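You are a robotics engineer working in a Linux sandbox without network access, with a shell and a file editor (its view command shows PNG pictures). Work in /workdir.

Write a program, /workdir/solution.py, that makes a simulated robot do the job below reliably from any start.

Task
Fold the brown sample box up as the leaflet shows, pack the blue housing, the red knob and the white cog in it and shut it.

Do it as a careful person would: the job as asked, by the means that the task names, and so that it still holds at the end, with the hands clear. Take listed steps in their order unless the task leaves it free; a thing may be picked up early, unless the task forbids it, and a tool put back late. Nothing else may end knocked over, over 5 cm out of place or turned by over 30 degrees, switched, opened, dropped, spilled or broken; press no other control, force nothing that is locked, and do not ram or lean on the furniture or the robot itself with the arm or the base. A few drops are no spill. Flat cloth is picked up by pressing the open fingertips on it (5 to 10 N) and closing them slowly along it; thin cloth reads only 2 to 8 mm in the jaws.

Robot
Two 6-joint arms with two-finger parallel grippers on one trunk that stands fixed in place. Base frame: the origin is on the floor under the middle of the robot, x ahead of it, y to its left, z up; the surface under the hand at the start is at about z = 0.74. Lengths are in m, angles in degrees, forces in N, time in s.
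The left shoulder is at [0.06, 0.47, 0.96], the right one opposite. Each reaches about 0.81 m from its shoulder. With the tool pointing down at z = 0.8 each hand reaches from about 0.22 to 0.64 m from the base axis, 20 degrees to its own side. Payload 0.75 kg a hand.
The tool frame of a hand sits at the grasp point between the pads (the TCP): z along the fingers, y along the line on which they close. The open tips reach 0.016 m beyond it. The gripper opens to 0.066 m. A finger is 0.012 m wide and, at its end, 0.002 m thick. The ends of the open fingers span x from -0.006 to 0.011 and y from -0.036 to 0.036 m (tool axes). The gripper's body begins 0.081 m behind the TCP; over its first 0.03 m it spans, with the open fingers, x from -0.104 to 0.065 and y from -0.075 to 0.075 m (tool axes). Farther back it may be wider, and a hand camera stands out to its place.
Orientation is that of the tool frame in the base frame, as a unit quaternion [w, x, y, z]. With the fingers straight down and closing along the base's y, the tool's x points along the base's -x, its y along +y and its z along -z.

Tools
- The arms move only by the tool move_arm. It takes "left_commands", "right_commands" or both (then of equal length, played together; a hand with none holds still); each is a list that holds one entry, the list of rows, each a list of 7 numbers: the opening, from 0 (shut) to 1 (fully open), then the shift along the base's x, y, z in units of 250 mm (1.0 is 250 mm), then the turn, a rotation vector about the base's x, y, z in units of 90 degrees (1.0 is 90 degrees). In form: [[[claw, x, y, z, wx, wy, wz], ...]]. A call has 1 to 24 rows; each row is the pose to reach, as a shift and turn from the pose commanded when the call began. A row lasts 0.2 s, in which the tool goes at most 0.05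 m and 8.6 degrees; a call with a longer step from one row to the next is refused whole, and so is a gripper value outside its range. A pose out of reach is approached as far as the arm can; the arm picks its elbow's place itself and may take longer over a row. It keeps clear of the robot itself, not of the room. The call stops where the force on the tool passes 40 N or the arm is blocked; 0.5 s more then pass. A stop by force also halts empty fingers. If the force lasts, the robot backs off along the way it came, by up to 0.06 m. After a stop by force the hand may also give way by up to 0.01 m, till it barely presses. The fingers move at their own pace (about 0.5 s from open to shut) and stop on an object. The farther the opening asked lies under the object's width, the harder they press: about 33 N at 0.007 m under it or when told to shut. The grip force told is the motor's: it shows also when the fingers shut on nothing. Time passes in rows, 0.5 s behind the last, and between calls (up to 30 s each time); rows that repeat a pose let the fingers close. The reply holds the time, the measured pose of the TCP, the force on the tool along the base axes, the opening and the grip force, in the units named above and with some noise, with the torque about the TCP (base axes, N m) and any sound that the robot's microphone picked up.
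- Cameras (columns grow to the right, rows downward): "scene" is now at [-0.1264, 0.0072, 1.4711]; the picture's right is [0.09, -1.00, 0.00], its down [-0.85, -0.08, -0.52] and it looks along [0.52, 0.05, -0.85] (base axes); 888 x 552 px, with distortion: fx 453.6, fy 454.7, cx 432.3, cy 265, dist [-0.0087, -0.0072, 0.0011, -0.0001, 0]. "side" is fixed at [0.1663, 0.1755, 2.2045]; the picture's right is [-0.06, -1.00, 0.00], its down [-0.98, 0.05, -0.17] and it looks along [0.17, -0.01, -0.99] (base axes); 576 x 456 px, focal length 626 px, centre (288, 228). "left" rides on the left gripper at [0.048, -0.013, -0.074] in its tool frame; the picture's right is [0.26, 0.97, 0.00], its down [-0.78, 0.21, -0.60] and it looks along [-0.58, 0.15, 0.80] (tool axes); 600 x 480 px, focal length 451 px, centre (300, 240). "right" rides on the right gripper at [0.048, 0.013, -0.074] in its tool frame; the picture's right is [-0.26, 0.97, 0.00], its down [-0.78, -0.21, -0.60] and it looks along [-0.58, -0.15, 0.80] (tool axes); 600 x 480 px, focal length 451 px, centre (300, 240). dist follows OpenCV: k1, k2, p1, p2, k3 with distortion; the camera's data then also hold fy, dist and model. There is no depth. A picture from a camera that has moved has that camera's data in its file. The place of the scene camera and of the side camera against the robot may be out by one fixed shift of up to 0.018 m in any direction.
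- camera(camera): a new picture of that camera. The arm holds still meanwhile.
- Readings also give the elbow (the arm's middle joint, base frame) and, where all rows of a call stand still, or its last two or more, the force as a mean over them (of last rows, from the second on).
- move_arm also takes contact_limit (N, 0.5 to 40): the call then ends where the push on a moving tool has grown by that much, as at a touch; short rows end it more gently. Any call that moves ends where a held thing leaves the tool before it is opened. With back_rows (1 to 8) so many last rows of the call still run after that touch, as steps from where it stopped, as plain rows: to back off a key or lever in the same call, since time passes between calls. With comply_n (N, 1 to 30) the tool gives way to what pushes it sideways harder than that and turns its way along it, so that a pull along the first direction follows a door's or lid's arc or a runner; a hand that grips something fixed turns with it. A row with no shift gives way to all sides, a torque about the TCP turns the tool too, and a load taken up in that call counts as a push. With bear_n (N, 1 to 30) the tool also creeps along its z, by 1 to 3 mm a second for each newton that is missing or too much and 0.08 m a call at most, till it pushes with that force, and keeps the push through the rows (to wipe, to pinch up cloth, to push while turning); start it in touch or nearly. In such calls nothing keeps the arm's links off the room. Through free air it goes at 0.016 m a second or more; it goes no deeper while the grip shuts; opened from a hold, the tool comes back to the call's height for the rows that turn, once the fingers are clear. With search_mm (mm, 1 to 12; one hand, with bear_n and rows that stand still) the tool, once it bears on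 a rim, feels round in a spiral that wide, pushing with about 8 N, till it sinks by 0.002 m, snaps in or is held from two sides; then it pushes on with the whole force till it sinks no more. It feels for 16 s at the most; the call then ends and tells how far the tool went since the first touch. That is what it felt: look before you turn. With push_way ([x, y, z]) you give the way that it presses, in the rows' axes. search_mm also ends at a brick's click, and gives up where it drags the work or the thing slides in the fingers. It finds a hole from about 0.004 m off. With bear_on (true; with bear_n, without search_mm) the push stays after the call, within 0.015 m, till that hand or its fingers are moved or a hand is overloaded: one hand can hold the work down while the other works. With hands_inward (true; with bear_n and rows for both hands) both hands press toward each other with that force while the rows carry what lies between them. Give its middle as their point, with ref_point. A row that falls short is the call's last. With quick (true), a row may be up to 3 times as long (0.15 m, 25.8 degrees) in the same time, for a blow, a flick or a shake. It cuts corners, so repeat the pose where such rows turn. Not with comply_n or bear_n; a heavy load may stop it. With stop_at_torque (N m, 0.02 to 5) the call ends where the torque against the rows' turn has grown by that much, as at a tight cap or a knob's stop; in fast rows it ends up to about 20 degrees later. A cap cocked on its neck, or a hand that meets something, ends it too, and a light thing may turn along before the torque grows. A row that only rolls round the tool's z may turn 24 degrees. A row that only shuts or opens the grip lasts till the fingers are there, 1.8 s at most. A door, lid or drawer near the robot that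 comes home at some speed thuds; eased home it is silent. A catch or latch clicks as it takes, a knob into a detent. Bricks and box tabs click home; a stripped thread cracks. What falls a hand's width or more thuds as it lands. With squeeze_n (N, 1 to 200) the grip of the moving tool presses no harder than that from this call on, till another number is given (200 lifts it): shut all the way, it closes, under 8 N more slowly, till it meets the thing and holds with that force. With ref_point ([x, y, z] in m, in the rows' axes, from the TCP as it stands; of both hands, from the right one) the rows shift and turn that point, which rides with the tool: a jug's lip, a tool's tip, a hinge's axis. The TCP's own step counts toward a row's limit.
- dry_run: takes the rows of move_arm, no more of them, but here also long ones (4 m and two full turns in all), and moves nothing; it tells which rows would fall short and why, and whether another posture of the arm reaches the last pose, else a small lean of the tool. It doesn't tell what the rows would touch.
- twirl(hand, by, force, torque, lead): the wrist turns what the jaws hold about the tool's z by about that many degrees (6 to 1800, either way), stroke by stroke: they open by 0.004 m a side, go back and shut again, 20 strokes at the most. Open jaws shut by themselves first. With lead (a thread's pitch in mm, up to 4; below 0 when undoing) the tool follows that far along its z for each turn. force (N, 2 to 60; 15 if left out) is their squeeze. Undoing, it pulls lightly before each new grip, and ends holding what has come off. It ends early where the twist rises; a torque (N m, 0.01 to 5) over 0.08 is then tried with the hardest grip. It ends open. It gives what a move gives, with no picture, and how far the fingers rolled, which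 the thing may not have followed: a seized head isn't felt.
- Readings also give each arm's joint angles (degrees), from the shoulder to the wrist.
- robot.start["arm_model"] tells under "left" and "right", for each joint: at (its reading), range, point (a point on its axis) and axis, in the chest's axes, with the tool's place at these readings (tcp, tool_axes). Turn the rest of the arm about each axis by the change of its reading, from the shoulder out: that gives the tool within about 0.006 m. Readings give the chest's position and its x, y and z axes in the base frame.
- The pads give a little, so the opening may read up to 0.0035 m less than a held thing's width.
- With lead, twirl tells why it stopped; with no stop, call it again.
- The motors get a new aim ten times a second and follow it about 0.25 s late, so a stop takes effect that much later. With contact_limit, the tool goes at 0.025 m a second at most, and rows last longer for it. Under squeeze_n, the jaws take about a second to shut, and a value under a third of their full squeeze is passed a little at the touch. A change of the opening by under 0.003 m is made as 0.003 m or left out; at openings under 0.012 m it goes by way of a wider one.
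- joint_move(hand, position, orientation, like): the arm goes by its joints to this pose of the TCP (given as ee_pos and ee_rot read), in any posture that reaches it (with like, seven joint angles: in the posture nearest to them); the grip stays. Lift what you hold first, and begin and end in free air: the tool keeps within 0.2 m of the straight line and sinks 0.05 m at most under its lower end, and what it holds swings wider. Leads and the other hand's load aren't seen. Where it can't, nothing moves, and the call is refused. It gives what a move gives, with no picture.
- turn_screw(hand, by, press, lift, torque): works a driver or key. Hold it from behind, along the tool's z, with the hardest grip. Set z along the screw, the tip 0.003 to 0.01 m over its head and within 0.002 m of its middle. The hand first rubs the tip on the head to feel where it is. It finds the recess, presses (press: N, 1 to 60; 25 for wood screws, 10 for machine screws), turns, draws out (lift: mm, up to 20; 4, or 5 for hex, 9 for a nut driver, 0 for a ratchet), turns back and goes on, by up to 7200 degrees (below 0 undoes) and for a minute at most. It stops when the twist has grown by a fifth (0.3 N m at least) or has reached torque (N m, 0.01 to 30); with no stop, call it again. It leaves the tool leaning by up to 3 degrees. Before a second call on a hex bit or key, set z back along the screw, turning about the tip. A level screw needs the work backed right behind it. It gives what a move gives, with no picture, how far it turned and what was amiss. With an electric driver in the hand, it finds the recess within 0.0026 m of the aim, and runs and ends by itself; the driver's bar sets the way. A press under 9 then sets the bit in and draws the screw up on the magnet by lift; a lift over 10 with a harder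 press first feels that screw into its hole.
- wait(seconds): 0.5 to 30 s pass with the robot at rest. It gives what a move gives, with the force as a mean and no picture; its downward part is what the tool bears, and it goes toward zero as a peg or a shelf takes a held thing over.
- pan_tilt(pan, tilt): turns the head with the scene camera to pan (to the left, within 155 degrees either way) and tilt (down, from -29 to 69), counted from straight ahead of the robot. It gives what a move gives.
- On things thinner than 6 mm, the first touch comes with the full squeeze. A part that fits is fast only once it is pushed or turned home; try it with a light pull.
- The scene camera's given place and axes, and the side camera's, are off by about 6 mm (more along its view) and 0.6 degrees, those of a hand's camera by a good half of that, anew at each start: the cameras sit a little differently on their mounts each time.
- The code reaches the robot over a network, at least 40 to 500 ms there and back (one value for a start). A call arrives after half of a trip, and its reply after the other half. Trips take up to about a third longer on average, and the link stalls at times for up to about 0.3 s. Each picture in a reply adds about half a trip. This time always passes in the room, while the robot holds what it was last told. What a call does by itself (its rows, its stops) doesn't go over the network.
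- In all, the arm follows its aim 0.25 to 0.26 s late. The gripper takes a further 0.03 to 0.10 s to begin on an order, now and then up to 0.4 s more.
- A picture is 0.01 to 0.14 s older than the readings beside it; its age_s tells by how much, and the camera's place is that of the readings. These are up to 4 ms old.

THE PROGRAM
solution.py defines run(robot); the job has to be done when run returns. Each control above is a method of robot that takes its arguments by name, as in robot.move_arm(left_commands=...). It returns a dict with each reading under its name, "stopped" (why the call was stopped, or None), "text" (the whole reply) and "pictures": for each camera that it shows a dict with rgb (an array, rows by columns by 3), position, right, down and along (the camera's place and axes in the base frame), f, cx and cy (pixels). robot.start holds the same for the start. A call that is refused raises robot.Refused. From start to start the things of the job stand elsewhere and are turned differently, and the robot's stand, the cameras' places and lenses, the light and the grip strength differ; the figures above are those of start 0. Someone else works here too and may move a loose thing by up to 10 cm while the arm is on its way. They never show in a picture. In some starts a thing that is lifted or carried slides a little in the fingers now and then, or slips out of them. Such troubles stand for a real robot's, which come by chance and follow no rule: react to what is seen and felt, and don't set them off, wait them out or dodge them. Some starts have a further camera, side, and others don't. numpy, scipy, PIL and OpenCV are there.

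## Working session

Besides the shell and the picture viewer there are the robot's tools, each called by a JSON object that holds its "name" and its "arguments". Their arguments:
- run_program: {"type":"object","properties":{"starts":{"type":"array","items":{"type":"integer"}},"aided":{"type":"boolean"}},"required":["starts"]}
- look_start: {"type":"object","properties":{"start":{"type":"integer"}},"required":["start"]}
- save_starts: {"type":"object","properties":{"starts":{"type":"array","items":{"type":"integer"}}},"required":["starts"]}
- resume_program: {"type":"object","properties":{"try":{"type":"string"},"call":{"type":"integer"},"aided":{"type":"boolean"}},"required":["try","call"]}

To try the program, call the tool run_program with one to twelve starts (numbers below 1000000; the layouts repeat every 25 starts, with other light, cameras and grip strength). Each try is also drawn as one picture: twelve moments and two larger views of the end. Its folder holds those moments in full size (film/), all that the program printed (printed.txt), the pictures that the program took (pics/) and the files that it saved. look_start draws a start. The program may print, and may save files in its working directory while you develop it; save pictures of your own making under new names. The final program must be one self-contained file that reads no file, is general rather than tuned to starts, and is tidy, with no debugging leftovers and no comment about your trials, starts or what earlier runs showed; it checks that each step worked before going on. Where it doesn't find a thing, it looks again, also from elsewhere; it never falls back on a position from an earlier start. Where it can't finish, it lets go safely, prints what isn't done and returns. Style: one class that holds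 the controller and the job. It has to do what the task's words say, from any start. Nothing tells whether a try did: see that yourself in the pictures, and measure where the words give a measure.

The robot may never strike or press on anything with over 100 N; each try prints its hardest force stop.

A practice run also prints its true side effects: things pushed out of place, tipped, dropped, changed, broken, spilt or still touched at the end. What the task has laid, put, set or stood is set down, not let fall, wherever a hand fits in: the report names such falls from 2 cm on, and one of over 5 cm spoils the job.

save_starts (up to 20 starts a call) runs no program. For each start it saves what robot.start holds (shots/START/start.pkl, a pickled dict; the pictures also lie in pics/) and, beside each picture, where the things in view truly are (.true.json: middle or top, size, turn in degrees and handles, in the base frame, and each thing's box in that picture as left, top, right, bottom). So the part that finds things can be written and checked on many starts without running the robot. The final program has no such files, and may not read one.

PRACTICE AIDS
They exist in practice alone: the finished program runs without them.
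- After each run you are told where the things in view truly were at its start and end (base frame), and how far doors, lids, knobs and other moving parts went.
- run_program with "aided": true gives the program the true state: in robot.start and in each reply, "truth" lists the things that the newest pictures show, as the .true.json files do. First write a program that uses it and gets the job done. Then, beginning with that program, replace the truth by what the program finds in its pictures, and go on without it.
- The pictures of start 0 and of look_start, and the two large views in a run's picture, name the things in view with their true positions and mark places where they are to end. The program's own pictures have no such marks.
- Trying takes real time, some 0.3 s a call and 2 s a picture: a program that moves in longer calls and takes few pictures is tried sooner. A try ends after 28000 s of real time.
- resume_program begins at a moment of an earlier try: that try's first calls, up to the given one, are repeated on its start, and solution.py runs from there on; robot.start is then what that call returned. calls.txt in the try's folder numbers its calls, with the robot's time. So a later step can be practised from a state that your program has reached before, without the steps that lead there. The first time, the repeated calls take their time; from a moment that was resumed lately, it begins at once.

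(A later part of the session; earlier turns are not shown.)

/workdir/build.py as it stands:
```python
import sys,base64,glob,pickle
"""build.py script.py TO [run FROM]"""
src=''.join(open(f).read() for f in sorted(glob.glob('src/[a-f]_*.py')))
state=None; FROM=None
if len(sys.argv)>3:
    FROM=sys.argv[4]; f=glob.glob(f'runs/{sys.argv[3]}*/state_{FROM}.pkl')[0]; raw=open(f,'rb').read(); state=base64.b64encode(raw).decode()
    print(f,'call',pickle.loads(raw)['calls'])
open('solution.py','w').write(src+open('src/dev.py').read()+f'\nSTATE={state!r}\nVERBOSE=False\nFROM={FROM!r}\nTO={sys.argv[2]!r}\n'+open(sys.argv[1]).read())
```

```bash
cd /workdir && cat src/b_image.py src/c_motion.py
```

```text
def outline_samples(step=0.004):
    """Rows of panel, point, outward normal, and whether a crease joins another panel there."""
    rows = []
    for i, outline in enumerate(OUTLINES):
        for a, b in zip(outline, np.roll(outline, -1, 0)):
            count = max(1, int(np.linalg.norm(b - a) / step))
            normal = unit([b[1] - a[1], a[0] - b[0]])
            points = a + np.outer((np.arange(count) + 0.5) / count, b - a)
            beyond = np.broadcast_to(points + normal * 3e-4, (len(NAMES), count, 2))
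            joined = (flat_depth(beyond) < 0).any(0)
            rows += [(i, *p, 0, *normal, 0, j) for p, j in zip(points, joined)]
    return np.array(rows)


SAMPLES = outline_samples()


def first_hit(frames, eye, points):
    """The share of the way from the eye to each point at which card is met, and the panel that is met."""
    turns, shifts = frames
    start = np.einsum('pj,pjk->pk', eye - shifts, turns)[:, None]
    way = (points - eye) @ turns
    slope = np.where(np.abs(way[..., 2]) < 1e-9, 1e-9, way[..., 2])
    share = (np.sign(start[..., 2]) * CARD / 2 - start[..., 2]) / slope
    share[(share <= 0) | (flat_depth(start[..., :2] + share[..., None] * way[..., :2]) > 0)] = np.inf
    return share.min(0), np.where(np.isfinite(share.min(0)), share.argmin(0), -1)


# ---------------------------------------------------------------- pictures

def camera_axes(picture):
    u, _, vt = np.linalg.svd(np.column_stack([picture['right'], picture['down'], picture['along']]))
    return u @ vt


def project(picture, eye, axes, points):
    d = (points - eye) @ axes
    z = np.maximum(d[:, 2], 1e-3)
    x, y = d[:, 0] / z, d[:, 1] / z
    if picture.get('dist') is not None:
        k1, k2, p1, p2, k3 = picture['dist']
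        r2 = np.minimum(x * x + y * y, 3)
        k = 1 + r2 * (k1 + r2 * (k2 + r2 * k3))
        x, y = x * k + 2 * p1 * x * y + p2 * (r2 + 2 * x * x), y * k + p1 * (r2 + 2 * y * y) + 2 * p2 * x * y
    return np.c_[picture['cx'] + picture['f'] * x, picture['cy'] + picture.get('fy', picture['f']) * y]


def brownness(rgb):
    r, g, b = cv2.split(cv2.GaussianBlur(rgb.astype(np.float32), (0, 0), 0.8))
    return r - b - 0.6 * np.abs(r + b - 2 * g)


def find_edges(image, pixels, normals, reach, mask=None):
    """The steepest fall of an image along each normal within reach of each pixel, and its height."""
    steps = np.arange(-reach - 1.5, reach + 1.6, 0.5)
    line = pixels[:, None] + normals[:, None] * steps[None, :, None]
    at = [line[..., 1], line[..., 0]]
    values = map_coordinates(image, at, order=1, cval=np.nan)
    if mask is not None:
        values[map_coordinates(mask, at, order=0) > 0] = np.nan
    fall = np.nan_to_num(values[:, :-4] - values[:, 4:])
    peak, rows = fall.argmax(1), np.arange(len(fall))
    k = np.clip(peak, 1, fall.shape[1] - 2)
    a, b, c = fall[rows, k - 1], fall[rows, k], fall[rows, k + 1]
    shift = steps[k + 2] + 0.25 * np.clip((a - c) / np.minimum(a - 2 * b + c, -1e-6), -1, 1)
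    return pixels + normals * shift[:, None], b * (peak == k)


def across_line(tangents):
    return np.c_[tangents[:, 1], -tangents[:, 0]] / (np.linalg.norm(tangents, axis=1)[:, None] + 1e-12)


def robust_fit(residuals, x, prior, information, scale, free):
    for _ in range(3):
        r = residuals(x)
        slopes = np.zeros((len(r), len(x)))
        for k in free:
            slopes[:, k] = (residuals(x + 1e-5 * np.eye(len(x))[k]) - r) / 1e-5
        weight = 1 / (scale ** 2 + r ** 2) / (1 + (r / scale / 2) ** 2)
        total = slopes.T @ (slopes * weight[:, None]) + information
        x = x - np.linalg.solve(total, slopes.T @ (weight * r) + information @ (x - prior))
    return x, total, r


def finger_edges(width):
    """Points on the fingers' outlines as a hand camera sees them, and the outlines' directions (tool axes)."""
    points, directions, half = [], [], width / 2 / MM + 0.37
    for s in (1, -1):
        a, b, c = np.array([[6.3, s * half, 16], [-4.2, s * half, 16], [6.3, s * (half + 0.84), 16]])
        for p, q, count in ((b, a, 8), (b + [-3.25, 0, -25], b, 12), (c, c + [5.25, s * 10.25, -25], 12)):
            points += [p + t * (q - p) for t in np.linspace(0.15, 0.85, count)]
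            directions += [s * unit(q - p)] * count
    return np.array(points) * MM, np.array(directions)


def finger_mask(picture, mount, width):
    mask = np.zeros(picture['rgb'].shape[:2], np.uint8)
    slices = ((16, -4.2, 6.3, 1), (-35, -11, 18, 23), (-50, -13, 28, 35))
    for s in (1, -1):
        hull = np.array([(x, s * (width / 2 / MM + y), z) for z, x0, x1, y1 in slices for x in (x0, x1) for y in (0, y1)])
        cv2.fillConvexPoly(mask, cv2.convexHull(project(picture, *mount, hull * MM).astype(np.int32)), 1)
    return cv2.dilate(mask, np.ones((9, 9)))


def fit_mount(picture, mount, width):
    """Where a hand camera truly sits, from the dark fingers before the card; None if they are not made out."""
    image = -cv2.GaussianBlur(picture['rgb'][..., 0].astype(np.float32), (0, 0), 1.0)
    points, directions = finger_edges(width)
    information = np.diag(1 / np.array([0.003, 0.003, 0.006, 0.006, 0.006, 0.006]) ** 2)

    def moved(m):
        return mount[0] + mount[1] @ m[:3], mount[1] @ rot(m[3:])

    m = np.zeros(6)
    for reach in (50, 40, 30, 20, 14, 10, 7, 5, 4, 3):
        pixels = project(picture, *moved(m), points)
        normals = across_line(project(picture, *moved(m), points + directions * 1e-4) - pixels)
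        found, height = find_edges(image, pixels, normals, reach)
        seen = height > 10
        m, _, r = robust_fit(lambda m: ((project(picture, *moved(m), points) - found) * normals).sum(1)[seen],
                             m, np.zeros(6), information, max(1, reach / 4), range(6))
    return moved(m) if seen.mean() > 0.7 and np.median(np.abs(r)) < 0.8 else None


# ---------------------------------------------------------------- the job

class BoxPacker:
    """Drives both arms, keeps an estimate of the box and of the arms' errors, and does the job."""

    def __init__(self, robot):
        self.robot = robot
        self.arms = {hand: SimpleNamespace(sign=sign, shoulder=np.array([0.06, -0.47 * sign, 0.96]), bias=np.zeros(6),
                                           way=np.zeros(6), push=NONE, at=NONE, parked=False, lost=True)
                     for hand, sign in zip(HANDS, (-1, 1))}
        self.x = np.zeros(35)
        self.spread = np.diag(np.r_[0.005, 0.005, 0.02, [1e-4] * 14, [0.01, 0.015, 0.015, 0.03, 0.03, 0.05] * 2,
                                    0.006, 0.006, 0.012, 0.01, 0.01, 0.01] ** 2)
        self.items = {}
        self.leaflet = (np.array([0.62, 0, TABLE]), np.array([-1.0, 0, 0]), 0.25)
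        self.read(robot.start)
        for hand, arm in self.arms.items():
            picture = robot.start['pictures'].get(hand) or self.picture(hand)
            p, R = arm.read
            arm.mount = ((np.array(picture['position']) - p) @ R, R.T @ camera_axes(picture))
            arm.opening = min(arm.width, OPEN)
            self.adopt(hand)

    # ------------------------------------------------------------ moving

    def read(self, reply):
        for hand, arm in self.arms.items():
            w, *xyz = reply[hand + '_ee_rot']
            arm.read = np.array(reply[hand + '_ee_pos']), Rotation.from_quat([*xyz, w]).as_matrix()
            arm.q = inverse(arm, *arm.read)
            arm.width = reply[hand + '_gripper_width']
            arm.force = np.array(reply[hand + '_force'])
        return reply

    def picture(self, camera):
        return self.robot.camera(camera=camera)['pictures'][camera]

    def pose(self, hand):
        """Where the tool truly is, as far as is known."""
        arm = self.arms[hand]
        return forward(arm, arm.q + self.x[JOINTS[hand]])

    def adopt(self, hand):
        """Takes the measured pose as the commanded one, as the robot does after a stop."""
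        arm = self.arms[hand]
        arm.sent, arm.aim, arm.push, arm.lost = arm.read, arm.q.copy(), NONE, True
        arm.p, arm.R = self.pose(hand)

    def command(self, hand, p, R, push):
        """The pose to send so that the soft arm, with its friction and sag, gets to p, R and pushes so."""
        arm = self.arms[hand]
        q = inverse(arm, p, R) - self.x[JOINTS[hand]]
        arm.way = np.clip(arm.way + (q - arm.aim) / (0.1 * RAD), -1, 1)
        arm.aim = q
        jacobian = forward(arm, q, True)
        upper, fore = UPPER * np.sin(q[1] + BEND), FORE * np.sin(q[1] + q[2])
        load = np.array([0, 2 * upper + fore, fore, 0, 0, 0]) + 0.06 * jacobian[3:].T @ np.cross(UP, R[:, 2])
        give = jacobian.T @ np.r_[push, np.cross(R @ arm.at, push)] / STIFFNESS
        return forward(arm, q + arm.bias + (STICTION + DRAG * np.abs(load)) * arm.way - SAG * load + give)

    def move(self, hand, waypoints, step=0.035, turn=7, hold=0, loose=True, **options):
        """Runs a hand through waypoints (TCP, axes, opening, push); what is None or left out stays as it is."""
        arm = self.arms[hand]
        arm.parked = False
        rows = [(*arm.sent, arm.opening)]
        for waypoint in waypoints:
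            p0, R0, w0, f0 = start = arm.p, arm.R, arm.opening, arm.push
            p1, R1, w1, f1 = [old if new is None else new for old, new in zip(start, (*waypoint, None, None, None))]
            swing = rotvec(R1 @ R0.T)
            count = int(max(np.linalg.norm(p1 - p0) / step, np.linalg.norm(swing) / RAD / turn) - 1e-6) + 1
            for t in np.arange(1, count + 1) / count:
                p, R = self.command(hand, p0 + (p1 - p0) * t, rot(swing * t) @ R0, f0 + (f1 - f0) * t)
                last_p, last_R, _ = rows[-1]
                change = rotvec(R @ last_R.T)
                parts = int(max(np.linalg.norm(p - last_p) / 0.049, np.linalg.norm(change) / RAD / 8.5)) + 1
                rows += [(last_p + (p - last_p) * s, rot(change * s) @ last_R, w0 + (w1 - w0) * t)
                         for s in np.arange(1, parts + 1) / parts]
            arm.p, arm.R, arm.opening, arm.push = p1, R1, w1, f1
        rows = rows[1:] + [rows[-1]] * hold
        while rows:
            part, rows = rows[:24], rows[24:]
            commands = [[float(np.clip(w / OPEN, 0, 1)), *((p - arm.sent[0]) / 0.25).tolist(),
                         *(rotvec(R @ arm.sent[1].T) / (np.pi / 2)).tolist()] for p, R, w in part]
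            reply = self.read(self.robot.move_arm(**{hand + '_commands': [commands]}, **options))
            arm.sent, stop = part[-1][:2], reply['stopped'] or ''
            if loose and 'left the tool' in stop:
                row = re.search(r'row (\d+)', stop)
                done = int(np.clip(int(row[1]), 1, len(part))) if row else len(part)
                arm.sent, rows = part[done - 1][:2], part[done:] + rows
                for each in OTHER[hand], hand:
                    self.anchor(each)
            elif stop or 'out of reach' in reply['text']:
                for each in HANDS:
                    self.adopt(each)
                arm.opening = arm.width
                raise RuntimeError(f"the {hand} hand was stopped: {stop or 'out of reach'}")

    def go(self, hand, p=None, R=None, opening=None, push=None, **options):
        self.move(hand, [(p, R, opening, push)], **options)

    def rise(self, hand, height, **options):
        self.go(hand, self.arms[hand].p + UP * height, push=NONE, **options)

    def settle(self, hand):
        """Learns what is left of the arm's resting error in free air and takes it out."""
        arm = self.arms[hand]
        for _ in range(2):
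            if np.linalg.norm(self.pose(hand)[0] - arm.p) < MM:
                break
            error = arm.aim - arm.q
            off = np.abs(error) > 0.08 * RAD
            arm.bias += error * off * (np.abs(arm.way) > 0.99)
            arm.way[off] = np.sign(error[off])
            self.go(hand, hold=1)

    def resisted(self, hand):
        """The share of its push that the hand meets; in free air the soft arm moves on instead."""
        arm = self.arms[hand]
        jacobian = forward(arm, arm.aim, True)
        torque = jacobian.T @ np.r_[arm.push, np.cross(arm.R @ arm.at, arm.push)]
        return 1 - (arm.q - arm.aim) @ torque / (torque @ (torque / STIFFNESS))

    def anchor(self, hand):
        """Sends the commanded pose as an absolute one, since a stop makes the robot forget it."""
        arm = self.arms[hand]
        p, R = arm.sent
        x, y, z, w = Rotation.from_matrix(R).as_quat()
        q = inverse(arm, p, R) / RAD * [arm.sign, 1, 1, arm.sign, 1, arm.sign]
        self.read(self.robot.joint_move(hand=hand, position=p.tolist(), orientation=[w, x, y, z],
                                        like=[q[0], q[1], 0, *q[2:]]))
        arm.lost = False

    # ------------------------------------------------------------ choosing poses

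    def balls(self, hand, keys=None):
        """The room a hand takes up now, or over some key poses."""
        arm = self.arms[hand]
        return np.vstack([hand_balls(arm, *key[:3]) for key in keys or [(arm.p, arm.R, arm.opening)]])

    def room(self, balls, others=()):
        """The free room round each ball: to the table, the deck, the leaflet, the items and other balls."""
        centre, radius = balls[:, :3], balls[:, 3]
        deck = np.hypot(np.maximum(centre[:, 0] - 0.17, 0), np.maximum(centre[:, 2] - 0.83, 0)) - 0.014
        foot, facing, half = self.leaflet
        leaflet = np.hypot(np.maximum((centre - foot) @ (facing + 0.35 * UP) / 1.06, 0),
                           np.maximum(np.abs((centre - foot) @ np.cross(UP, facing)) - half, 0))
        items = np.array([[*item.centre, item.radius] for item in self.items.values()])
        return np.minimum.reduce([centre[:, 2] - TABLE - radius, deck - radius, leaflet - radius,
                                  ball_gap(balls, items), ball_gap(balls, others) - 0.012])

    def clearance(self, balls, others=()):
        return min(self.room(balls, others).min(), card_gap(panel_frames(self.x), balls).min())

    def choose(self, keys, dislike, others=(), touching=0.016, limit=np.inf, **choices):
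        """The best mix of choices, by its dislike and by reach and clearance at its key poses."""
        options = [SimpleNamespace(**dict(zip(choices, mix))) for mix in product(*choices.values())]
        best, least = None, limit
        for option in sorted(options, key=dislike):
            arm, worst = self.arms[option.hand], 0
            if dislike(option) >= least:
                break
            for p, R, width, x in keys(option):
                balls = hand_balls(arm, p, R, width)[4:]
                card = card_gap(panel_frames(x), balls)
                gaps = np.array([self.room(balls, others).min(), card[6:].min(), card[:6].min() + touching])
                worst = max(worst, strain(arm, p, R) + over((0.012 - gaps) / 0.009).sum())
                if dislike(option) + worst >= least:
                    break
            else:
                best, least = option, dislike(option) + worst
                best.cost = least
        return best

    def travel(self, hand, p, R, opening):
        """Takes a free hand to a pose by its joints, over whatever is in the way."""
        arm, others = self.arms[hand], self.balls(OTHER[hand])
        routes = []
        for leave, arrive in sorted(product((0, 0.04, 0.09, 0.15, 0.22), repeat=2), key=sum):
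            q0, q1 = inverse(arm, arm.p + UP * leave, arm.R), inverse(arm, p + UP * arrive, R)
            count = int((np.abs(q1 - q0) / RAD / [4, 5, 6, 8, 8, 8]).max()) + 1
            route = [(*forward(arm, q0 + (q1 - q0) * t), arm.opening + (opening - arm.opening) * t)
                     for t in np.linspace(0, 1, count + 1)]
            gap = min(self.clearance(hand_balls(arm, *key), others) for key in route)
            routes.append((gap, route))
            if gap > 0.02:
                break
        route = max(routes, key=lambda entry: entry[0])[1]
        self.move(hand, [(*key, NONE) for key in route] + [(p, R)], step=0.045, turn=8.4, hold=1, squeeze_n=200)
        if arm.lost:
            self.anchor(hand)

    def park(self, hand):
        arm = self.arms[hand]
        if not arm.parked:
            self.travel(hand, np.array([0.3, -0.42 * arm.sign, 0.95]), aim(12 * arm.sign, 0), arm.opening)
            arm.parked = True

    def heading(self, hand, p):
        d = p - self.arms[hand].shoulder
        return np.arctan2(d[1], d[0]) / RAD
```

```bash
cd /workdir && cat src/d_see.py src/e_skill.py
```

```text
    # ------------------------------------------------------------ seeing

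    def loosen(self, part, by):
        i = np.arange(len(self.x))[part]
        self.spread[i, i] += np.square(by)

    def viewpoint(self, camera, picture, x):
        if camera == 'scene':
            axes = camera_axes(picture)
            return np.array(picture['position']) + axes @ x[HEAD][:3], axes @ rot(x[HEAD][3:])
        arm = self.arms[camera]
        p, R = forward(arm, arm.q + x[JOINTS[camera]])
        return p + R @ arm.mount[0], R @ arm.mount[1]

    def calibrate(self, hand):
        arm = self.arms[hand]

        def keys(o):
            p = on_panel(self.x, 'base', 0, o.v, 90)
            return [(p, aim(self.heading(hand, p), o.lean), OPEN, self.x)]

        o = self.choose(keys, lambda o: abs(o.v - 50) / 300 + o.lean / 30, hand=[hand], v=(-60, 0, 60, 120, 200),
                        lean=(0, 10, 20, 30))
        self.travel(hand, *keys(o)[0][:3])
        picture = self.picture(hand)
        arm.mount = fit_mount(picture, arm.mount, arm.width) or arm.mount
        self.look(hand, picture)

    def look(self, camera, picture=None, reaches=(40, 28, 20, 12, 8, 5, 4, 3)):
        picture = picture or self.picture(camera)
        image, mask = brownness(picture['rgb']), None
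        if camera in HANDS:
            self.loosen(JOINTS[camera], np.array([0.15, 0.2, 0.2, 0.3, 0.3, 0.3]) * RAD)
            mask = finger_mask(picture, self.arms[camera].mount, self.arms[camera].width)
        samples = SAMPLES[SAMPLES[:, 7] == 0]
        panel, x, information = samples[:, 0].astype(int), self.x.copy(), np.linalg.inv(self.spread)

        def world(x, points):
            turns, shifts = panel_frames(x)
            return np.einsum('nij,nj->ni', turns[panel], points) + shifts[panel]

        free = [k for k in np.r_[SHAPE, JOINTS.get(camera, HEAD)] if self.spread[k, k] > 1e-7]
        for reach in reaches:
            eye, axes = self.viewpoint(camera, picture, x)
            frames = panel_frames(x)
            face = np.sign(((eye - frames[1]) * frames[0][:, :, 2]).sum(1))[panel]
            points = samples[:, 1:4] + np.outer(face, UP * CARD / 2)
            rim, beyond = world(x, points), world(x, points + samples[:, 4:7] * 0.005)
            pixels = project(picture, eye, axes, rim)
            normals = across_line(project(picture, eye, axes, world(x, points + np.cross(UP, samples[:, 4:7]) * 1e-4)) - pixels)
            normals *= np.sign(((project(picture, eye, axes, beyond) - pixels) * normals).sum(1))[:, None]
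            found, height = find_edges(image, pixels, normals, reach, mask)
            seen = ((height > 15) & ((rim - eye) @ axes[:, 2] > 0.03) & (first_hit(frames, eye, rim)[0] > 0.98)
                    & (first_hit(frames, eye, beyond)[1] < 0))
            x, total, r = robust_fit(
                lambda x: ((project(picture, *self.viewpoint(camera, picture, x), world(x, points)) - found) * normals).sum(1)[seen],
                x, self.x, information, max(2, reach / 4), free)
        self.x, self.spread = x, np.linalg.inv(total)
        for hand, arm in self.arms.items():
            arm.p, arm.R = forward(arm, arm.aim + x[JOINTS[hand]])

    # ------------------------------------------------------------ skills

    def angle(self, *names):
        return sum(self.x[slot(name)] for name in names) / RAD

    def approach(self, hand, p, R, opening, height=0.04):
        """Hovers over a pose and corrects arm and box by the hand's camera."""
        self.travel(hand, p + UP * height, R, opening)
        self.settle(hand)
        self.loosen(POSE, [0.002, 0.002, 0.01])
        self.look(hand)

    def holding(self, o):
        point = on_panel(self.x, o.panel, o.u, o.v, 1.5)
        R = aim(self.heading(o.hand, point) + o.turn, o.lean, o.roll)
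        return tip_at(point, R), R

    def plan_hold(self, hand, work, spots, limit=np.inf):
        """The best way for a hand to pin the box at one of some spots while the other goes through key poses."""
        def keys(o):
            o.panel, o.u, o.v, _ = spots[o.spot]
            p, R = self.holding(o)
            return [(p, R, 0, key[3]) for key in work] + [(p + UP * 0.04, R, 0, self.x)]

        return self.choose(keys, lambda o: spots[o.spot][3] + abs(o.turn) / 200 + abs(o.lean - 25) / 100
                           + abs(o.roll) / 400 + 9 * (o.lean * abs(o.roll) > 2400),
                           self.balls(OTHER[hand], work), 0.004, limit, hand=[hand], spot=range(len(spots)),
                           turn=(0, 20, -20, 40, -40, 60, -60), lean=(15, 25, 35, 45), roll=(0, 45, -45, 90, -90))

    def plan(self, keys, dislike, spots, **choices):
        """The best way for one hand to do some work, and for the other to pin the box meanwhile."""
        ways = [self.choose(keys, dislike, hand=[hand], side=[side], **choices) for hand in HANDS for side in (1, -1)]
        best, least = None, np.inf
        for o in sorted(ways, key=lambda o: o.cost):
            hold = o.cost < least - 0.5 and self.plan_hold(OTHER[o.hand], keys(o), spots, least - o.cost)
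            if hold:
                best, least = (o, hold), o.cost + hold.cost
        return best

    def spots(self, panel, us, vs, near):
        """Places to pin a panel at, each with a dislike that grows with its distance from a point of the blank."""
        return [(panel, u, v, np.hypot(u - near[0], v - near[1]) / 125) for u in us for v in vs]

    def hold_down(self, o, force=14):
        """Pins the box to the table with shut fingers."""
        hand = o.hand
        self.park(OTHER[hand])
        self.approach(hand, *self.holding(o), 0)
        p, R = self.holding(o)
        self.go(hand, p + UP * 0.008, R, step=0.02, hold=1)
        self.settle(hand)
        self.arms[hand].at = np.array([0, 0, TIP])
        self.move(hand, [(p,), (None, None, None, -UP * force)], step=0.005, hold=1)
        self.arms[hand].way[:] = 0
        self.go(hand)

    def let_go(self, hand):
        self.move(hand, [(None, None, None, NONE), (self.arms[hand].p + UP * 0.05,)], step=0.02)

    def at_edge(self, o, name, shape, tilt, back=0.0, deep=1.0):
        """The pose and the push with which one open finger bears on a flap's edge or, past upright, on its face."""
        x = bent(self.x, shape)
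        c, way, normal, axis = crease(x, name, o.along)
        out = np.cross(UP, axis)
        slope = (np.arctan2(way[2], way @ out) / RAD + 90) % 360 - 90
        R, down = across(out, axis, o.side, o.lean, tilt), -rot(axis * tilt * RAD) @ UP
        edge = c + way * FLAPS[name].length * MM + normal * CARD / 2
        depth = np.interp(slope - tilt, [36, 58, 72, 90, 150], [0.006, 0.014, 0.02, 0.02, 0.014]) * deep
        if slope <= 90 + tilt:
            point = edge + down * min(depth, (edge[2] - TABLE) / -down[2])
            push = np.cross(axis, down) * -np.interp(slope - tilt, [35, 60, 90], [10, 6, 3])
        else:
            point, push = edge - way * depth, -normal * np.interp(slope, [90, 155], [3, 9])
        if back:
            point = point + out * (back + max((edge - point) @ out, 0))
        return tip_at(point + UP * o.floor, R, o.side * OPEN / 2), R, OPEN, push, x

    def reach_edge(self, name, pose, shapes, force, **choices):
        """Pins the box with one hand and brings a finger of the other to a flap's edge."""
        flap = FLAPS[name]

        def keys(o):
            return [(p, R, w, x) for p, R, w, _, x in (pose(o, shape) for shape in shapes[::-3] + shapes[:1])]

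        near = [a or b for a, b in zip(PANELS[name][2], (flap.spots[0],) * 2)]
        o, hold = self.plan(keys, lambda o: abs(abs(o.lean) - 10) / 40 + flap.spots.index(o.along) / 20
                            + sum(values.index(getattr(o, key)) / 4 for key, values in choices.items()),
                            self.spots(*flap.hold, near), along=flap.spots, floor=[0.0],
                            lean=(0, 8, -8, 15, -15, 25, -25, 35, -35), **choices)
        hand, arm = o.hand, self.arms[o.hand]
        self.hold_down(hold, force)
        self.approach(hand, *pose(o, shapes[0], 0.01)[:3])
        p, R = pose(o, shapes[0], 0.01)[:2]
        self.go(hand, p + UP * 0.007, R, step=0.02, hold=1)
        self.settle(hand)
        arm.at = np.array([0, o.side * OPEN / 2, TIP])
        self.go(hand, p, step=0.005)
        if p[2] - tip_at(NONE, R, o.side * OPEN / 2)[2] < TABLE + 0.002:
            self.go(hand, push=-UP * 6, hold=1)
            o.floor = self.pose(hand)[0][2] - p[2]
        return o

    def prise(self, name, shapes, force):
        """Bends a flat flap off the table: a finger presses so hard on its edge that friction lifts it."""
        def pose(o, shape, back=0.0):
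            return self.at_edge(o, name, shape, o.ramp, back, 0)

        o = self.reach_edge(name, pose, shapes, 20, ramp=(-12, -7))
        hand, inward = o.hand, np.cross(crease(self.x, name, 0)[3], UP)
        self.go(OTHER[hand], push=-UP * 20 - inward * force / 3)
        self.move(hand, [(*pose(o, shapes[0])[:3], inward * 3 - UP * 4), (None, None, None, inward * force - UP * 3)],
                  step=0.004, hold=1)
        self.move(hand, [(*pose(o, shape)[:3], inward * force + UP) for shape in shapes], hold=1)
        self.note('prised')
        self.move(hand, [(None, None, None, NONE), pose(o, shapes[-1], 0.012)[:3]])
        self.withdraw(hand)

    def sweep(self, name, shapes, dwell, strength=1.0, ramps=(-14, -7), tilts=(0,)):
        """Carries a raised flap's edge through some shapes with one finger."""
        def pose(o, shape, back=0.0, force=strength):
            tilt = np.interp(sum(shape.values()), [28, 70], [o.ramp, o.tilt])
            p, R, width, push, x = self.at_edge(o, name, shape, tilt, back)
            return p, R, width, push * force, x

        o = self.reach_edge(name, pose, shapes, 17, ramp=ramps, tilt=tilts)
        self.go(o.hand, *pose(o, shapes[0], force=0)[:4], step=0.004)
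        self.move(o.hand, [pose(o, shape)[:4] for shape in shapes], hold=1)
        self.dwell(dwell)
        back = [shape for shape in shapes[::-1] if sum(shape.values()) > 0.45 * sum(shapes[-1].values())]
        self.move(o.hand, [pose(o, shape, force=0)[:4] for shape in back] + [pose(o, back[-1], 0.012, 0)[:4]])
        self.withdraw(o.hand)

    def withdraw(self, hand):
        self.rise(hand, 0.06)
        self.park(hand)
        self.let_go(OTHER[hand])

    def dwell(self, seconds):
        """Keeps a fold pressed, so that its crease sets."""
        while seconds > 0:
            self.read(self.robot.wait(seconds=float(np.clip(seconds, 0.5, 30))))
            seconds -= 30

    def path(self, names, *stages):
        """Shapes that lead from the present angles of some creases through stages, in small steps."""
        stages, shapes = np.array([[self.angle(name) for name in names], *stages], float), []
        for a, b in zip(stages, stages[1:]):
            shapes += list(np.linspace(a, b, int(np.abs(b - a).sum() / 7) + 2)[bool(shapes):])
        return [dict(zip(names, shape)) for shape in shapes]

    def fold_ear(self, name, goal=154, dwell=6):
        """Takes an ear by its faces and turns it about its crease."""
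        side = PANELS[name][0]
        shapes = self.path([name], [goal])

        def pose(o, shape):
            x = bent(self.x, {**shape, side: np.interp(shape[name], [20, 80], [self.angle(side), 94])})
            c, way, normal, _ = crease(x, name, -106 if 'left' in name else 106)
            slant = np.tan(o.lean * RAD)
            R = frame(-crease(x, side, 0)[1] - way * slant, normal * o.side)
            return c + way * (0.036 - 0.019 * slant) - R[:, 2] * TIP, R, 0.004, x

        def keys(o):
            return [pose(o, shape) for shape in shapes[::-3] + shapes[:1]]

        spots = self.spots('base', (-40, 0, 40), np.array([0, 30, 60, 108]) * -np.sign(PANELS[name][2][1]), (0, 0))
        o, hold = self.plan(keys, lambda o: abs(o.lean) / 40, spots, lean=(0, 10, -10, 20, -20, 30))
        hand = o.hand
        self.hold_down(hold, 15)
        self.approach(hand, *pose(o, shapes[0])[:2], 0.036, 0.06)
        self.go(hand, *pose(o, shapes[0])[:2], step=0.02, hold=1)
        self.settle(hand)
        self.go(hand, opening=0, hold=5, squeeze_n=25)
        self.note('clamped')
        self.move(hand, [pose(o, shape)[:2] for shape in shapes[1:]], hold=1)
        self.dwell(dwell)
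        self.move(hand, [pose(o, shape)[:2] for shape in shapes[::-1] if shape[name] > 84])
        self.go(hand, opening=0.024, hold=2)
        self.withdraw(hand)

    def raise_front(self):
        _, top, inner = [self.angle(name) for name in FRONT]
        shapes = self.path(FRONT, (15, top + 5, inner + 5), (92, top + 7, inner + 7))
        self.sweep('inner wall', shapes, 4, 0.4, (-45, -35), (-45, -35, -25))

    def roll_front(self):
        """With one finger behind the front wall and one on the inner wall, rolls the wall over and clicks it home."""
        wall, top = self.angle('front wall'), self.angle('wall top', 'inner wall')
        stages = between([(wall - 8, top - 5, 40, -58), (80, max(top, 45), 42, -58), (90, max(top, 80), 42, -35),
                          (90, 110, 42, -10), (90, 135, 41, 5), (90, 152, 41, 12)], 3)
        pinches = (90, 162, 41, 8), (90, 172, 40, 2), (90, 180, 39, -3), (90, 180, 41, 3), (90, 180, 43, 8)

        def pose(o, stage):
            wall, top, radius, tilt = stage
            x = bent(self.x, dict(zip(FRONT, (wall, min(top * 0.65, 90), top - min(top * 0.65, 90)))))
            c, way, normal, axis = crease(x, 'inner wall', o.along)
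            tip, R = c + way * radius * MM + normal * CARD / 2, across(np.cross(UP, axis), axis, o.side, o.lean, tilt)
            c, way, normal, _ = crease(x, 'front wall', o.along)
            corner, closing = c + way * 0.053 + normal * CARD / 2 - tip, R[:, 1] * o.side
            width = min(max(corner @ closing, corner @ normal / max(closing @ normal, 0.1)), OPEN)
            return tip_at(tip, R, -o.side * width / 2), R, width, x

        def keys(o):
            return [pose(o, stage) for stage in stages[::3]]

        o, hold = self.plan(keys, lambda o: abs(o.along) / 100 + abs(o.lean) / 30,
                            self.spots('base', (-30, 0, 30), (10, 35, 55), (0, 10)), along=(0, 15, -15),
                            lean=(0, 10, -10, 20, -20))
        hand = o.hand
        self.hold_down(hold)
        p, R, width, _ = pose(o, stages[0])
        self.approach(hand, p - R[:, 2] * 0.03, R, width, 0)
        self.go(hand, *pose(o, stages[0])[:3], step=0.02, hold=1)
        self.settle(hand)
        self.move(hand, [(*pose(o, stage)[:3], -UP * np.interp(stage[1], [80, 130], [0, 3])) for stage in stages],
                  step=0.008, turn=5, hold=1)
        self.note('roll')
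        for stage in pinches:
            self.go(hand, *pose(o, stage)[:2], 0, NONE, turn=3, hold=3, squeeze_n=200)
            self.note('pinch')
        self.go(hand, opening=0.03, hold=3)
        self.withdraw(hand)

    def slide_box(self, name, goal):
        """Takes the box by an upright wall and slides it as far towards a pose as one grip allows."""
        change = np.r_[goal[:2] - self.x[:2], wrap(goal[2] - self.x[2])]

        def pose(o, share):
            x = self.x.copy()
            x[POSE] += change * share
            c, way, _, axis = crease(x, name, o.along)
            R = across(np.cross(UP, axis), axis, o.side, o.lean, self.angle(name) - 90)
            return tip_at(c + way * 0.026, R), R, 0.02, x

        def keys(o):
            return [pose(o, o.share * t) for t in (0, 0.5, 1)]

        o = self.choose(keys, lambda o: abs(o.along) / 150 + abs(o.lean) / 60 + 4 * (1 - o.share), hand=HANDS,
                        along=(0, 40, -40), side=(1, -1), lean=(0, 15, -15, 30, -30, 40, -40), share=(1, 0.7, 0.4))
        hand = o.hand
        self.park(OTHER[hand])
        self.approach(hand, *pose(o, 0)[:2], 0.04, 0.05)
        self.go(hand, *pose(o, 0)[:2], step=0.02, hold=1)
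        self.settle(hand)
        self.go(hand, opening=0, hold=5, squeeze_n=15)
        self.move(hand, [pose(o, share)[:2] for share in np.linspace(0, o.share, 9)[1:]], step=0.012, turn=3, hold=1)
        self.x[POSE] += change * o.share
        self.go(hand, opening=0.04, hold=2)
        self.rise(hand, 0.06)
        return hand

    def grip_front(self, hand, work):
        """Clamps the front wall from the side, clear of the lid's way and of the other hand."""
        def pose(o, back=0.0):
            c, _, normal, axis = crease(self.x, 'front wall', o.along)
            R = across(normal, axis, o.side, o.lean, 0)
            return tip_at(c - normal * 0.0034 + UP * o.height, R) - R[:, 2] * back, R

        def keys(o):
            return ([(*pose(o), 0.01, key[3]) for key in work]
                    + [(*pose(o, back), 0.022, work[-1][3]) for back in (0, 0.03, 0.07)])

        o = self.choose(keys, lambda o: abs(o.along) / 300 + abs(o.lean) / 100 + o.height * 20, self.balls(OTHER[hand], work),
                        hand=[hand], along=(-55, -45, -30, 30, 45, 55), side=(1, -1), height=(0.024, 0.032),
                        lean=(30, -30, 40, -40, 48, -48, 55, -55))
        print(o)
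        self.approach(hand, *pose(o, 0.06), 0.04, 0)
        self.go(hand, *pose(o), step=0.02, hold=1)
        self.settle(hand)
        self.go(hand, opening=0, hold=5, squeeze_n=25)

    def back_off(self, hand, opening, distance):
        arm = self.arms[hand]
        self.go(hand, opening=opening, hold=2)
        self.go(hand, arm.p - arm.R[:, 2] * distance, push=NONE, step=0.025)
        self.park(hand)

    def raise_lid(self, hand):
        """Takes the lid by its flap and bends it up far enough for a finger to get under it."""
        start, flap = np.array([self.angle('back wall'), self.angle('lid')]), self.angle('lid flap')

        def pose(o, t):
            wall, lid = start + ((38, 10) - start) * t
            x = bent(self.x, {'back wall': wall, 'lid': lid, 'lid flap': flap - 6 * t})
            c, way, _, axis = crease(x, 'lid flap', o.along)
            R = across(np.cross(UP, axis), axis, o.side, o.lean, wall + lid + flap - 6 * t - 90)
            return tip_at(c + way * 0.02, R), R, 0.004, x

        o = self.choose(lambda o: [pose(o, t) for t in (0, 0.5, 1)], lambda o: abs(o.along) / 100 + abs(o.lean) / 40,
                        self.balls(OTHER[hand]), hand=[hand], along=(0, 25, -25), side=(1, -1), lean=(0, 15, -15, 30, -30))
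        print(o)
        p, R = pose(o, 0)[:2]
        self.approach(hand, p - R[:, 2] * 0.05, R, 0.03, 0)
        self.go(hand, *pose(o, 0)[:2], step=0.02, hold=1)
        self.settle(hand)
        self.go(hand, opening=0, hold=5, squeeze_n=15)
        self.move(hand, [pose(o, t)[:2] for t in np.linspace(0, 1, 11)[1:]], hold=1)
        self.dwell(5)
        self.move(hand, [pose(o, t)[:2] for t in np.linspace(1, 0.35, 6)[1:]])
        self.x = bent(self.x, {'back wall': 14, 'lid': 0})
        self.back_off(hand, 0.03, 0.05)

    def shut_lid(self):
        """Pushes the lid up from below and over, and presses it shut."""
        rising = between([(9, -4, 135, 55), (40, 14, 135, 55), (70, 18, 130, 55), (90, 22, 125, 50), (90, 50, 122, 45)], 3)
        closing = between([rising[-1], (86, 66, 118, 40), (83, 80, 116, 35), (86, 90, 116, 35), (93, 90, 120, 35)], 3)

        def pose(o, stage):
            wall, lid, radius, lean = stage
            x = bent(self.x, {'back wall': wall, 'lid': lid})
            c, way, normal, _ = crease(x, 'lid', 0)
            R = aim(self.x[2] / RAD - 90 + o.turn, lean, o.roll)
            return c + way * radius * MM + normal * 0.004 - R[:, 2] * TIP, R, 0, x

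        o = self.choose(lambda o: [pose(o, stage) for stage in (rising + closing)[::3]],
                        lambda o: abs(o.turn) / 40 + abs(o.roll) / 200, hand=HANDS, turn=(0, 15, -15, 30, -30),
                        roll=(0, 45, -45, 90, -90))
        hand = o.hand
        self.grip_front(OTHER[hand], [pose(o, stage) for stage in rising[::3]])
        self.raise_lid(hand)
        self.picture('scene')
        self.mark('up')
        p, R = pose(o, rising[0])[:2]
        self.approach(hand, p + on_panel(self.x, 'base', 0, 50) - on_panel(self.x, 'base', 0, 0), R, 0, 0)
        self.go(hand, *pose(o, rising[0])[:2], step=0.02, hold=1)
        for i in range(1, len(rising), 3):
            self.move(hand, [pose(o, stage)[:2] for stage in rising[i:i + 3]], step=0.02, hold=1)
            self.note('lid')
        self.x = pose(o, rising[-1])[3]
        self.back_off(OTHER[hand], 0.022, 0.08)
        self.picture('scene')
        self.note('free')
        for i in range(1, len(closing), 2):
            self.move(hand, [pose(o, stage)[:2] for stage in closing[i:i + 2]], step=0.012, hold=1)
            self.note('lid')
        self.go(hand, push=-UP * 12, hold=3)
        self.picture('scene')
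        self.dwell(5)
        self.x = pose(o, closing[-1])[3]
        self.rise(hand, 0.08)

    def transfer(self, name, spots):
        """Picks an item up and sets it down on the best of some spots, carrying it as low as can be."""
        item = self.items[name]
        del self.items[name]
        oblong = name == 'housing'

        foot = np.r_[item.centre[:2], TABLE]

        def pose(o, spot=None):
            ahead = self.heading(o.hand, foot if spot is None else spot)
            if spot is None and oblong:
                ahead += (item.yaw / RAD - ahead + 90) % 180 - 90
            R = aim(ahead + (o.turn if spot is None else o.spin), o.lean)
            return (foot if spot is None else spot) + UP * (ITEMS[name].grip + 0.004) - R[:, 2] * 0.012, R

        def keys(o):
            return [(*pose(o), OPEN, self.x), (*pose(o, spots[o.spot]), ITEMS[name].width + 0.008, self.x)]

        try:
            o = self.choose(keys, lambda o: o.spot / 10 + abs(o.turn) / 200 + abs(o.spin) / 200 + abs(o.lean) / 40, hand=HANDS,
                            spot=range(len(spots)), turn=(0, 180) if oblong else (0, 30, -30, 60, -60, 90, -90),
                            spin=(0, 20, -20, 40, -40, 65, -65, 90, -90), lean=(0, 10, -10, 20, -20, 30, 40))
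        finally:
            self.items[name] = item
        hand, arm = o.hand, self.arms[o.hand]
        self.park(OTHER[hand])
        self.travel(hand, pose(o)[0] + UP * 0.06, pose(o)[1], OPEN)
        self.settle(hand)
        self.picture(hand)
        self.go(hand, *pose(o), step=0.02, hold=1)
        self.settle(hand)
        self.go(hand, opening=0, hold=5, squeeze_n=18)
        self.note('gripped')
        del self.items[name]
        (p0, R0), (p1, R1) = pose(o), pose(o, spots[o.spot])
        ring = np.array([[np.cos(a), np.sin(a), 0, 0] for a in np.arange(10) * np.pi / 5]) * item.radius
        route, heights, swing = [], [], rotvec(R1 @ R0.T)
        for t in np.linspace(0, 1, int(np.linalg.norm(p1 - p0) / 0.015) + 3):
            p, R = p0 + (p1 - p0) * t, rot(swing * t) @ R0
            balls = np.vstack([hand_balls(arm, p, R, arm.width), ring + [*(foot + (spots[o.spot] - foot) * t), 0]])
            route.append((p, R))
            heights.append(next((h for h in np.arange(0.014, 0.2, 0.006)
                                 if self.clearance(balls + [0, 0, h, 0]) > 0.008), 0.2))
        heights = [max(heights[max(0, i - 1):i + 2]) for i in range(len(heights))]
        self.move(hand, [(p + UP * h, R) for (p, R), h in zip(route, heights)], step=0.025, hold=1)
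        self.settle(hand)
        self.go(hand, p1, step=0.012, hold=1)
        self.note('set down')
        self.go(hand, opening=min(OPEN, arm.width + 0.01), hold=2)
        item.centre = spots[o.spot] + UP * 0.01
        self.items[name] = item
        self.rise(hand, 0.07, step=0.025)
```

```bash
cd /workdir && cat src/dev.py dev/s1.py dev/fake.py
```

```text
import pickle, base64, time, traceback
np.set_printoptions(suppress=True,linewidth=200,precision=2)
SH={'left front ear':'lfe','right front ear':'rfe','left back ear':'lbe','right back ear':'rbe','left side':'ls','right side':'rs','front wall':'fw','wall top':'wt','inner wall':'iw','back wall':'bw','lid':'lid','left lid wing':'lw','right lid wing':'rw','lid flap':'fl'}
class Tap:
    def __init__(s,r,job): s.r,s.job,s.start,s.Refused=r,job,r.start,r.Refused
    def __getattr__(s,n):
        def f(**kw):
            r=getattr(s.r,n)(**kw); s.job.tap(n,r); return r
        return f
class Dev(BoxPacker):
    quiet=()
    def __init__(s,robot,state=None):
        s.T={}; s.calls=0; s.log=[]; s.shown={}; s.tap('start',robot.start); s.calls=0
        if state: s.__dict__.update(pickle.loads(base64.b64decode(state))); s.robot=Tap(robot,s); s.log=[]; s.leaflet=(*s.leaflet,.25)[:3]
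        else: BoxPacker.__init__(s,Tap(robot,s))
    def tap(s,n,r):
        s.calls+=1
        if r.get('stopped') and n!='start': print('   STOP',n,r['stopped'][:70])
        for t in r.get('truth') or []: s.T[t['name']]=t
        for l in r.get('text','').split('\n'):
            if any(k in l for k in('click','thud','sound','crack')) and n!='start': print('   SOUND',l[:150])
        s.log.append({k:v for k,v in r.items() if k!='pictures'}|{'call':s.calls,'cams':{c:{k:v for k,v in p.items() if k!='rgb'} for c,p in r.get('pictures',{}).items()},'T':dict(s.T),
          'state':pickle.dumps({k:v for k,v in s.__dict__.items() if k in('x','spread','arms','items','leaflet')}) if n=='camera' else None})
    def true_x(s):
        x=np.zeros(17); b=s.T.get('brown sample box')
        if b: x[:3]=[*b['centre'][:2],b['yaw']*RAD]
        for n,t in s.T.items():
            if 'now' in t: x[slot(n[17:])]=t['now']*RAD
        return x
    def truth(s,pose=True):
        x=s.true_x(); s.x[ANGLES]=x[ANGLES]
        if pose: s.x[POSE]=x[POSE]
        for n,t in s.T.items():
            if n in('blue housing','red knob','white cog'): k=n.split()[1]; s.items[k]=SimpleNamespace(centre=np.array(t['centre']),yaw=t['yaw']*RAD,radius=ITEMS[k].radius)
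    def survey(s):
        for h in HANDS: s.park(h)
        s.picture('scene'); s.truth()
    def note(s,tag=''):
        x=s.true_x(); b=s.T['brown sample box']; out=[]
        for n in NAMES[1:]:
            a=x[slot(n)]/RAD
            if abs(a-s.shown.get(n,0))>1.5: out.append(f'{SH[n]}={a:.0f}'); s.shown[n]=a
        hs=[f"{h[0]}:e{','.join(f'{v:.0f}' for v in (s.pose(h)[0]-a.p)*1e3+.01)} F{','.join(f'{v:.0f}' for v in a.force+.01)} w{a.width*1e3:.0f}" for h,a in s.arms.items() if not a.parked and h not in s.quiet]
        print(f"[{s.calls}] {tag}",*hs,*out,f"@{x[0]*1e3:.0f},{x[1]*1e3:.0f},{x[2]/RAD:.0f}"+(f" t{b['tilt']}" if b['tilt'] else ''))
    def dwell(s,t):
        s.note('peak'); BoxPacker.dwell(s,t)
    def tell(s,o): return ' '.join(f'{k[:4]}={v:.3g}' if not isinstance(v,str) else v for k,v in o.__dict__.items() if k not in('floor','spot'))
    def choose(s,*a,**k):
        o=BoxPacker.choose(s,*a,**k)
        if len(k['hand'])>1 and (VERBOSE or o.cost>2): print('   ',s.tell(o))
        return o
    def hold_down(s,o,*a):
        if o.cost>2.5: print('    hold',s.tell(o))
        BoxPacker.hold_down(s,o,*a)
    def plan(s,*a,**k):
        t=time.time(); o,h=BoxPacker.plan(s,*a,**k)
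        if VERBOSE or o.cost+h.cost>4: print('   ',s.tell(o),'|',s.tell(h),f'{time.time()-t:.0f}s')
        if o.cost+h.cost>14 and not VERBOSE: raise RuntimeError('no way')
        return o,h
    def mark(s,tag):
        s.note('== '+tag); pickle.dump({k:v for k,v in s.__dict__.items() if k not in('robot','log')},open(f'state_{tag}.pkl','wb'))
def run(robot):
    j=Dev(robot,STATE)
    try: script(j)
    except Exception as e: print(repr(e)[:300],[(f.name,f.lineno) for f in traceback.extract_tb(e.__traceback__)][-4:]); j.note('fail')
    pickle.dump(j.log,open('log.pkl','wb'))
def first(j):
    j.truth(); j.robot.pan_tilt(pan=0,tilt=55); j.survey()
    for h in HANDS: j.calibrate(h); j.park(h)
    j.transfer('cog',[np.array([.5,-.44,TABLE])]); j.survey(); j.transfer('knob',[np.array([.56,-.38,TABLE])]); j.survey()
def gap(j,n):
    c,way,_,_=crease(j.x,n,0); return c[2]+way[2]*FLAPS[n].length*MM-TABLE-.0015
def lift(j,n,F,names=None,to=None):
    for k in (1,1.15,1.3):
        if gap(j,n)>.004: return
        j.prise(n,j.path(names or [n],to or [29]),F*k); j.survey(); j.note('lift')
    if gap(j,n)<.004: raise RuntimeError('no lift')
def fold(j,n,F,goal,dwell,**k): lift(j,n,F); j.sweep(n,j.path([n],[goal]),dwell,**k)
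def side(n):
    def f(j):
        fold(j,n,18,153,6); j.survey(); n=='left side' and j.slide_box(n,np.array([.39,-.08,0]))
    return f
def front(j): lift(j,'inner wall',14,FRONT,[10,7,22]); j.raise_front()
def pack(j):
    for n,uv in(('housing',(0,32)),('knob',(42,-27)),('cog',(-42,-27))): j.transfer(n,[on_panel(j.x,'base',*uv,1.5)]); j.survey()
STEPS=[('first',first),('ls',side('left side')),('rs',side('right side')),('mid',lambda j:j.slide_box('left side',np.array([.365,0,0])))]+[(SH[n],lambda j,n=n:j.fold_ear(n)) for n in('left front ear','right front ear','left back ear','right back ear')]+[
 ('raised',front),('rolled',lambda j:j.roll_front()),('pack',pack),('lidst',lambda j:j.slide_box('left side',np.array([.39,-.14,0]))),
 ('lw',lambda j:fold(j,'left lid wing',18,155,6)),('rw',lambda j:fold(j,'right lid wing',18,155,6)),('fl',lambda j:fold(j,'lid flap',19,155,6,tilts=(-15,0,-25))),('back',lambda j:j.slide_box('left side',np.array([.38,-.03,0]))),('shut',lambda j:j.shut_lid())]
def script(j):
    tags=[t for t,_ in STEPS]; a=tags.index(FROM)+1 if FROM else 0
    for t,f in STEPS[a:tags.index(TO)+1]: f(j); j.survey(); j.mark(t)
"""kinematic stand-in for the robot: checks that the code runs and shows what the planner picks"""
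import sys,pickle,numpy as np,os
from scipy.spatial.transform import Rotation as Ro
exec(open('solution.py').read()); os.chdir('/tmp')
class Fake:
    class Refused(Exception): pass
    def __init__(s,n):
        s.start=pickle.load(open(f'/workdir/shots/{n}/start.pkl','rb')); s.s=dict(s.start); s.s.pop('pictures'); s.rows=0
        import json; T=json.load(open(f'/workdir/shots/{n}/pics/000_scene.true.json')); s.start['truth']=T if isinstance(T,list) else T['things']
    def move_arm(s,**k):
        for h in HANDS:
            if h+'_commands' in k:
                rows=np.array(k[h+'_commands'][0]); s.rows+=len(rows); d=np.diff(np.vstack([np.zeros(7),rows]),axis=0)
                assert np.linalg.norm(d[:,1:4],axis=1).max()<=.2001 and len(rows)<=24
                r=rows[-1]; s.s[h+'_ee_pos']=list(s.s[h+'_ee_pos']+r[1:4]*.25); q=s.s[h+'_ee_rot']
                q=(Ro.from_rotvec(r[4:]*np.pi/2)*Ro.from_quat([*q[1:],q[0]])).as_quat(); s.s[h+'_ee_rot']=[q[3],*q[:3]]; s.s[h+'_gripper_width']=r[0]*.066
        return dict(s.s,text='',stopped=None)
    def joint_move(s,hand,position,orientation,like): s.s[hand+'_ee_pos']=position; s.s[hand+'_ee_rot']=orientation; return dict(s.s,text='',stopped=None)
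    def wait(s,**k): return dict(s.s,text='',stopped=None)
    pan_tilt=wait
    def camera(s,camera): return {'pictures':{camera:s.start['pictures'][camera]}}
STICTION*=0; DRAG*=0; SAG*=0; STIFFNESS=STIFFNESS*1e6
Dev.look=lambda *a,**k:0; Dev.note=lambda s,t='':t.startswith('==') and print(t,s.robot.r.rows*.2); fit_mount=lambda *a:None
first=[1]; t0=Dev.truth; VERBOSE=True
def truth(s,pose=True):
    if first: first.pop(); t0(s)
Dev.truth=truth
def after(name,f):
    g=getattr(Dev,name,None)
    def w(s,*a,**k):
        print(name,*[x for x in a if isinstance(x,str)]); r=g(s,*a,**k); s.x=bent(s.x,f(*a)); return r
    if g: setattr(Dev,name,w)
after('prise',lambda n,*a:{n:12}); after('sweep',lambda n,sh,*a:{k:max(0,.65*(min(v,147)-12)) for k,v in sh[-1].items()}); after('fold_ear',lambda n,*a:{n:85}); after('slide_box',lambda *a:{}); after('transfer',lambda *a:{})
after('raise_front',lambda:dict(zip(FRONT,(48,10,9)))); after('roll_front',lambda:dict(zip(FRONT,(90,90,90))))
after('fold_wing',lambda n,*a:{n:95}); after('fold_flap',lambda *a:{'lid flap':100}); after('raise_lid',lambda *a:{'back wall':14,'lid':5}); after('shut_lid',lambda *a:{'back wall':90,'lid':90})
run(Fake(int(sys.argv[1])))
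```

```bash
cd /workdir && python3 build.py dev/s1.py shut 054 back
```

```text
runs/054_start4/state_back.pkl call 622
```

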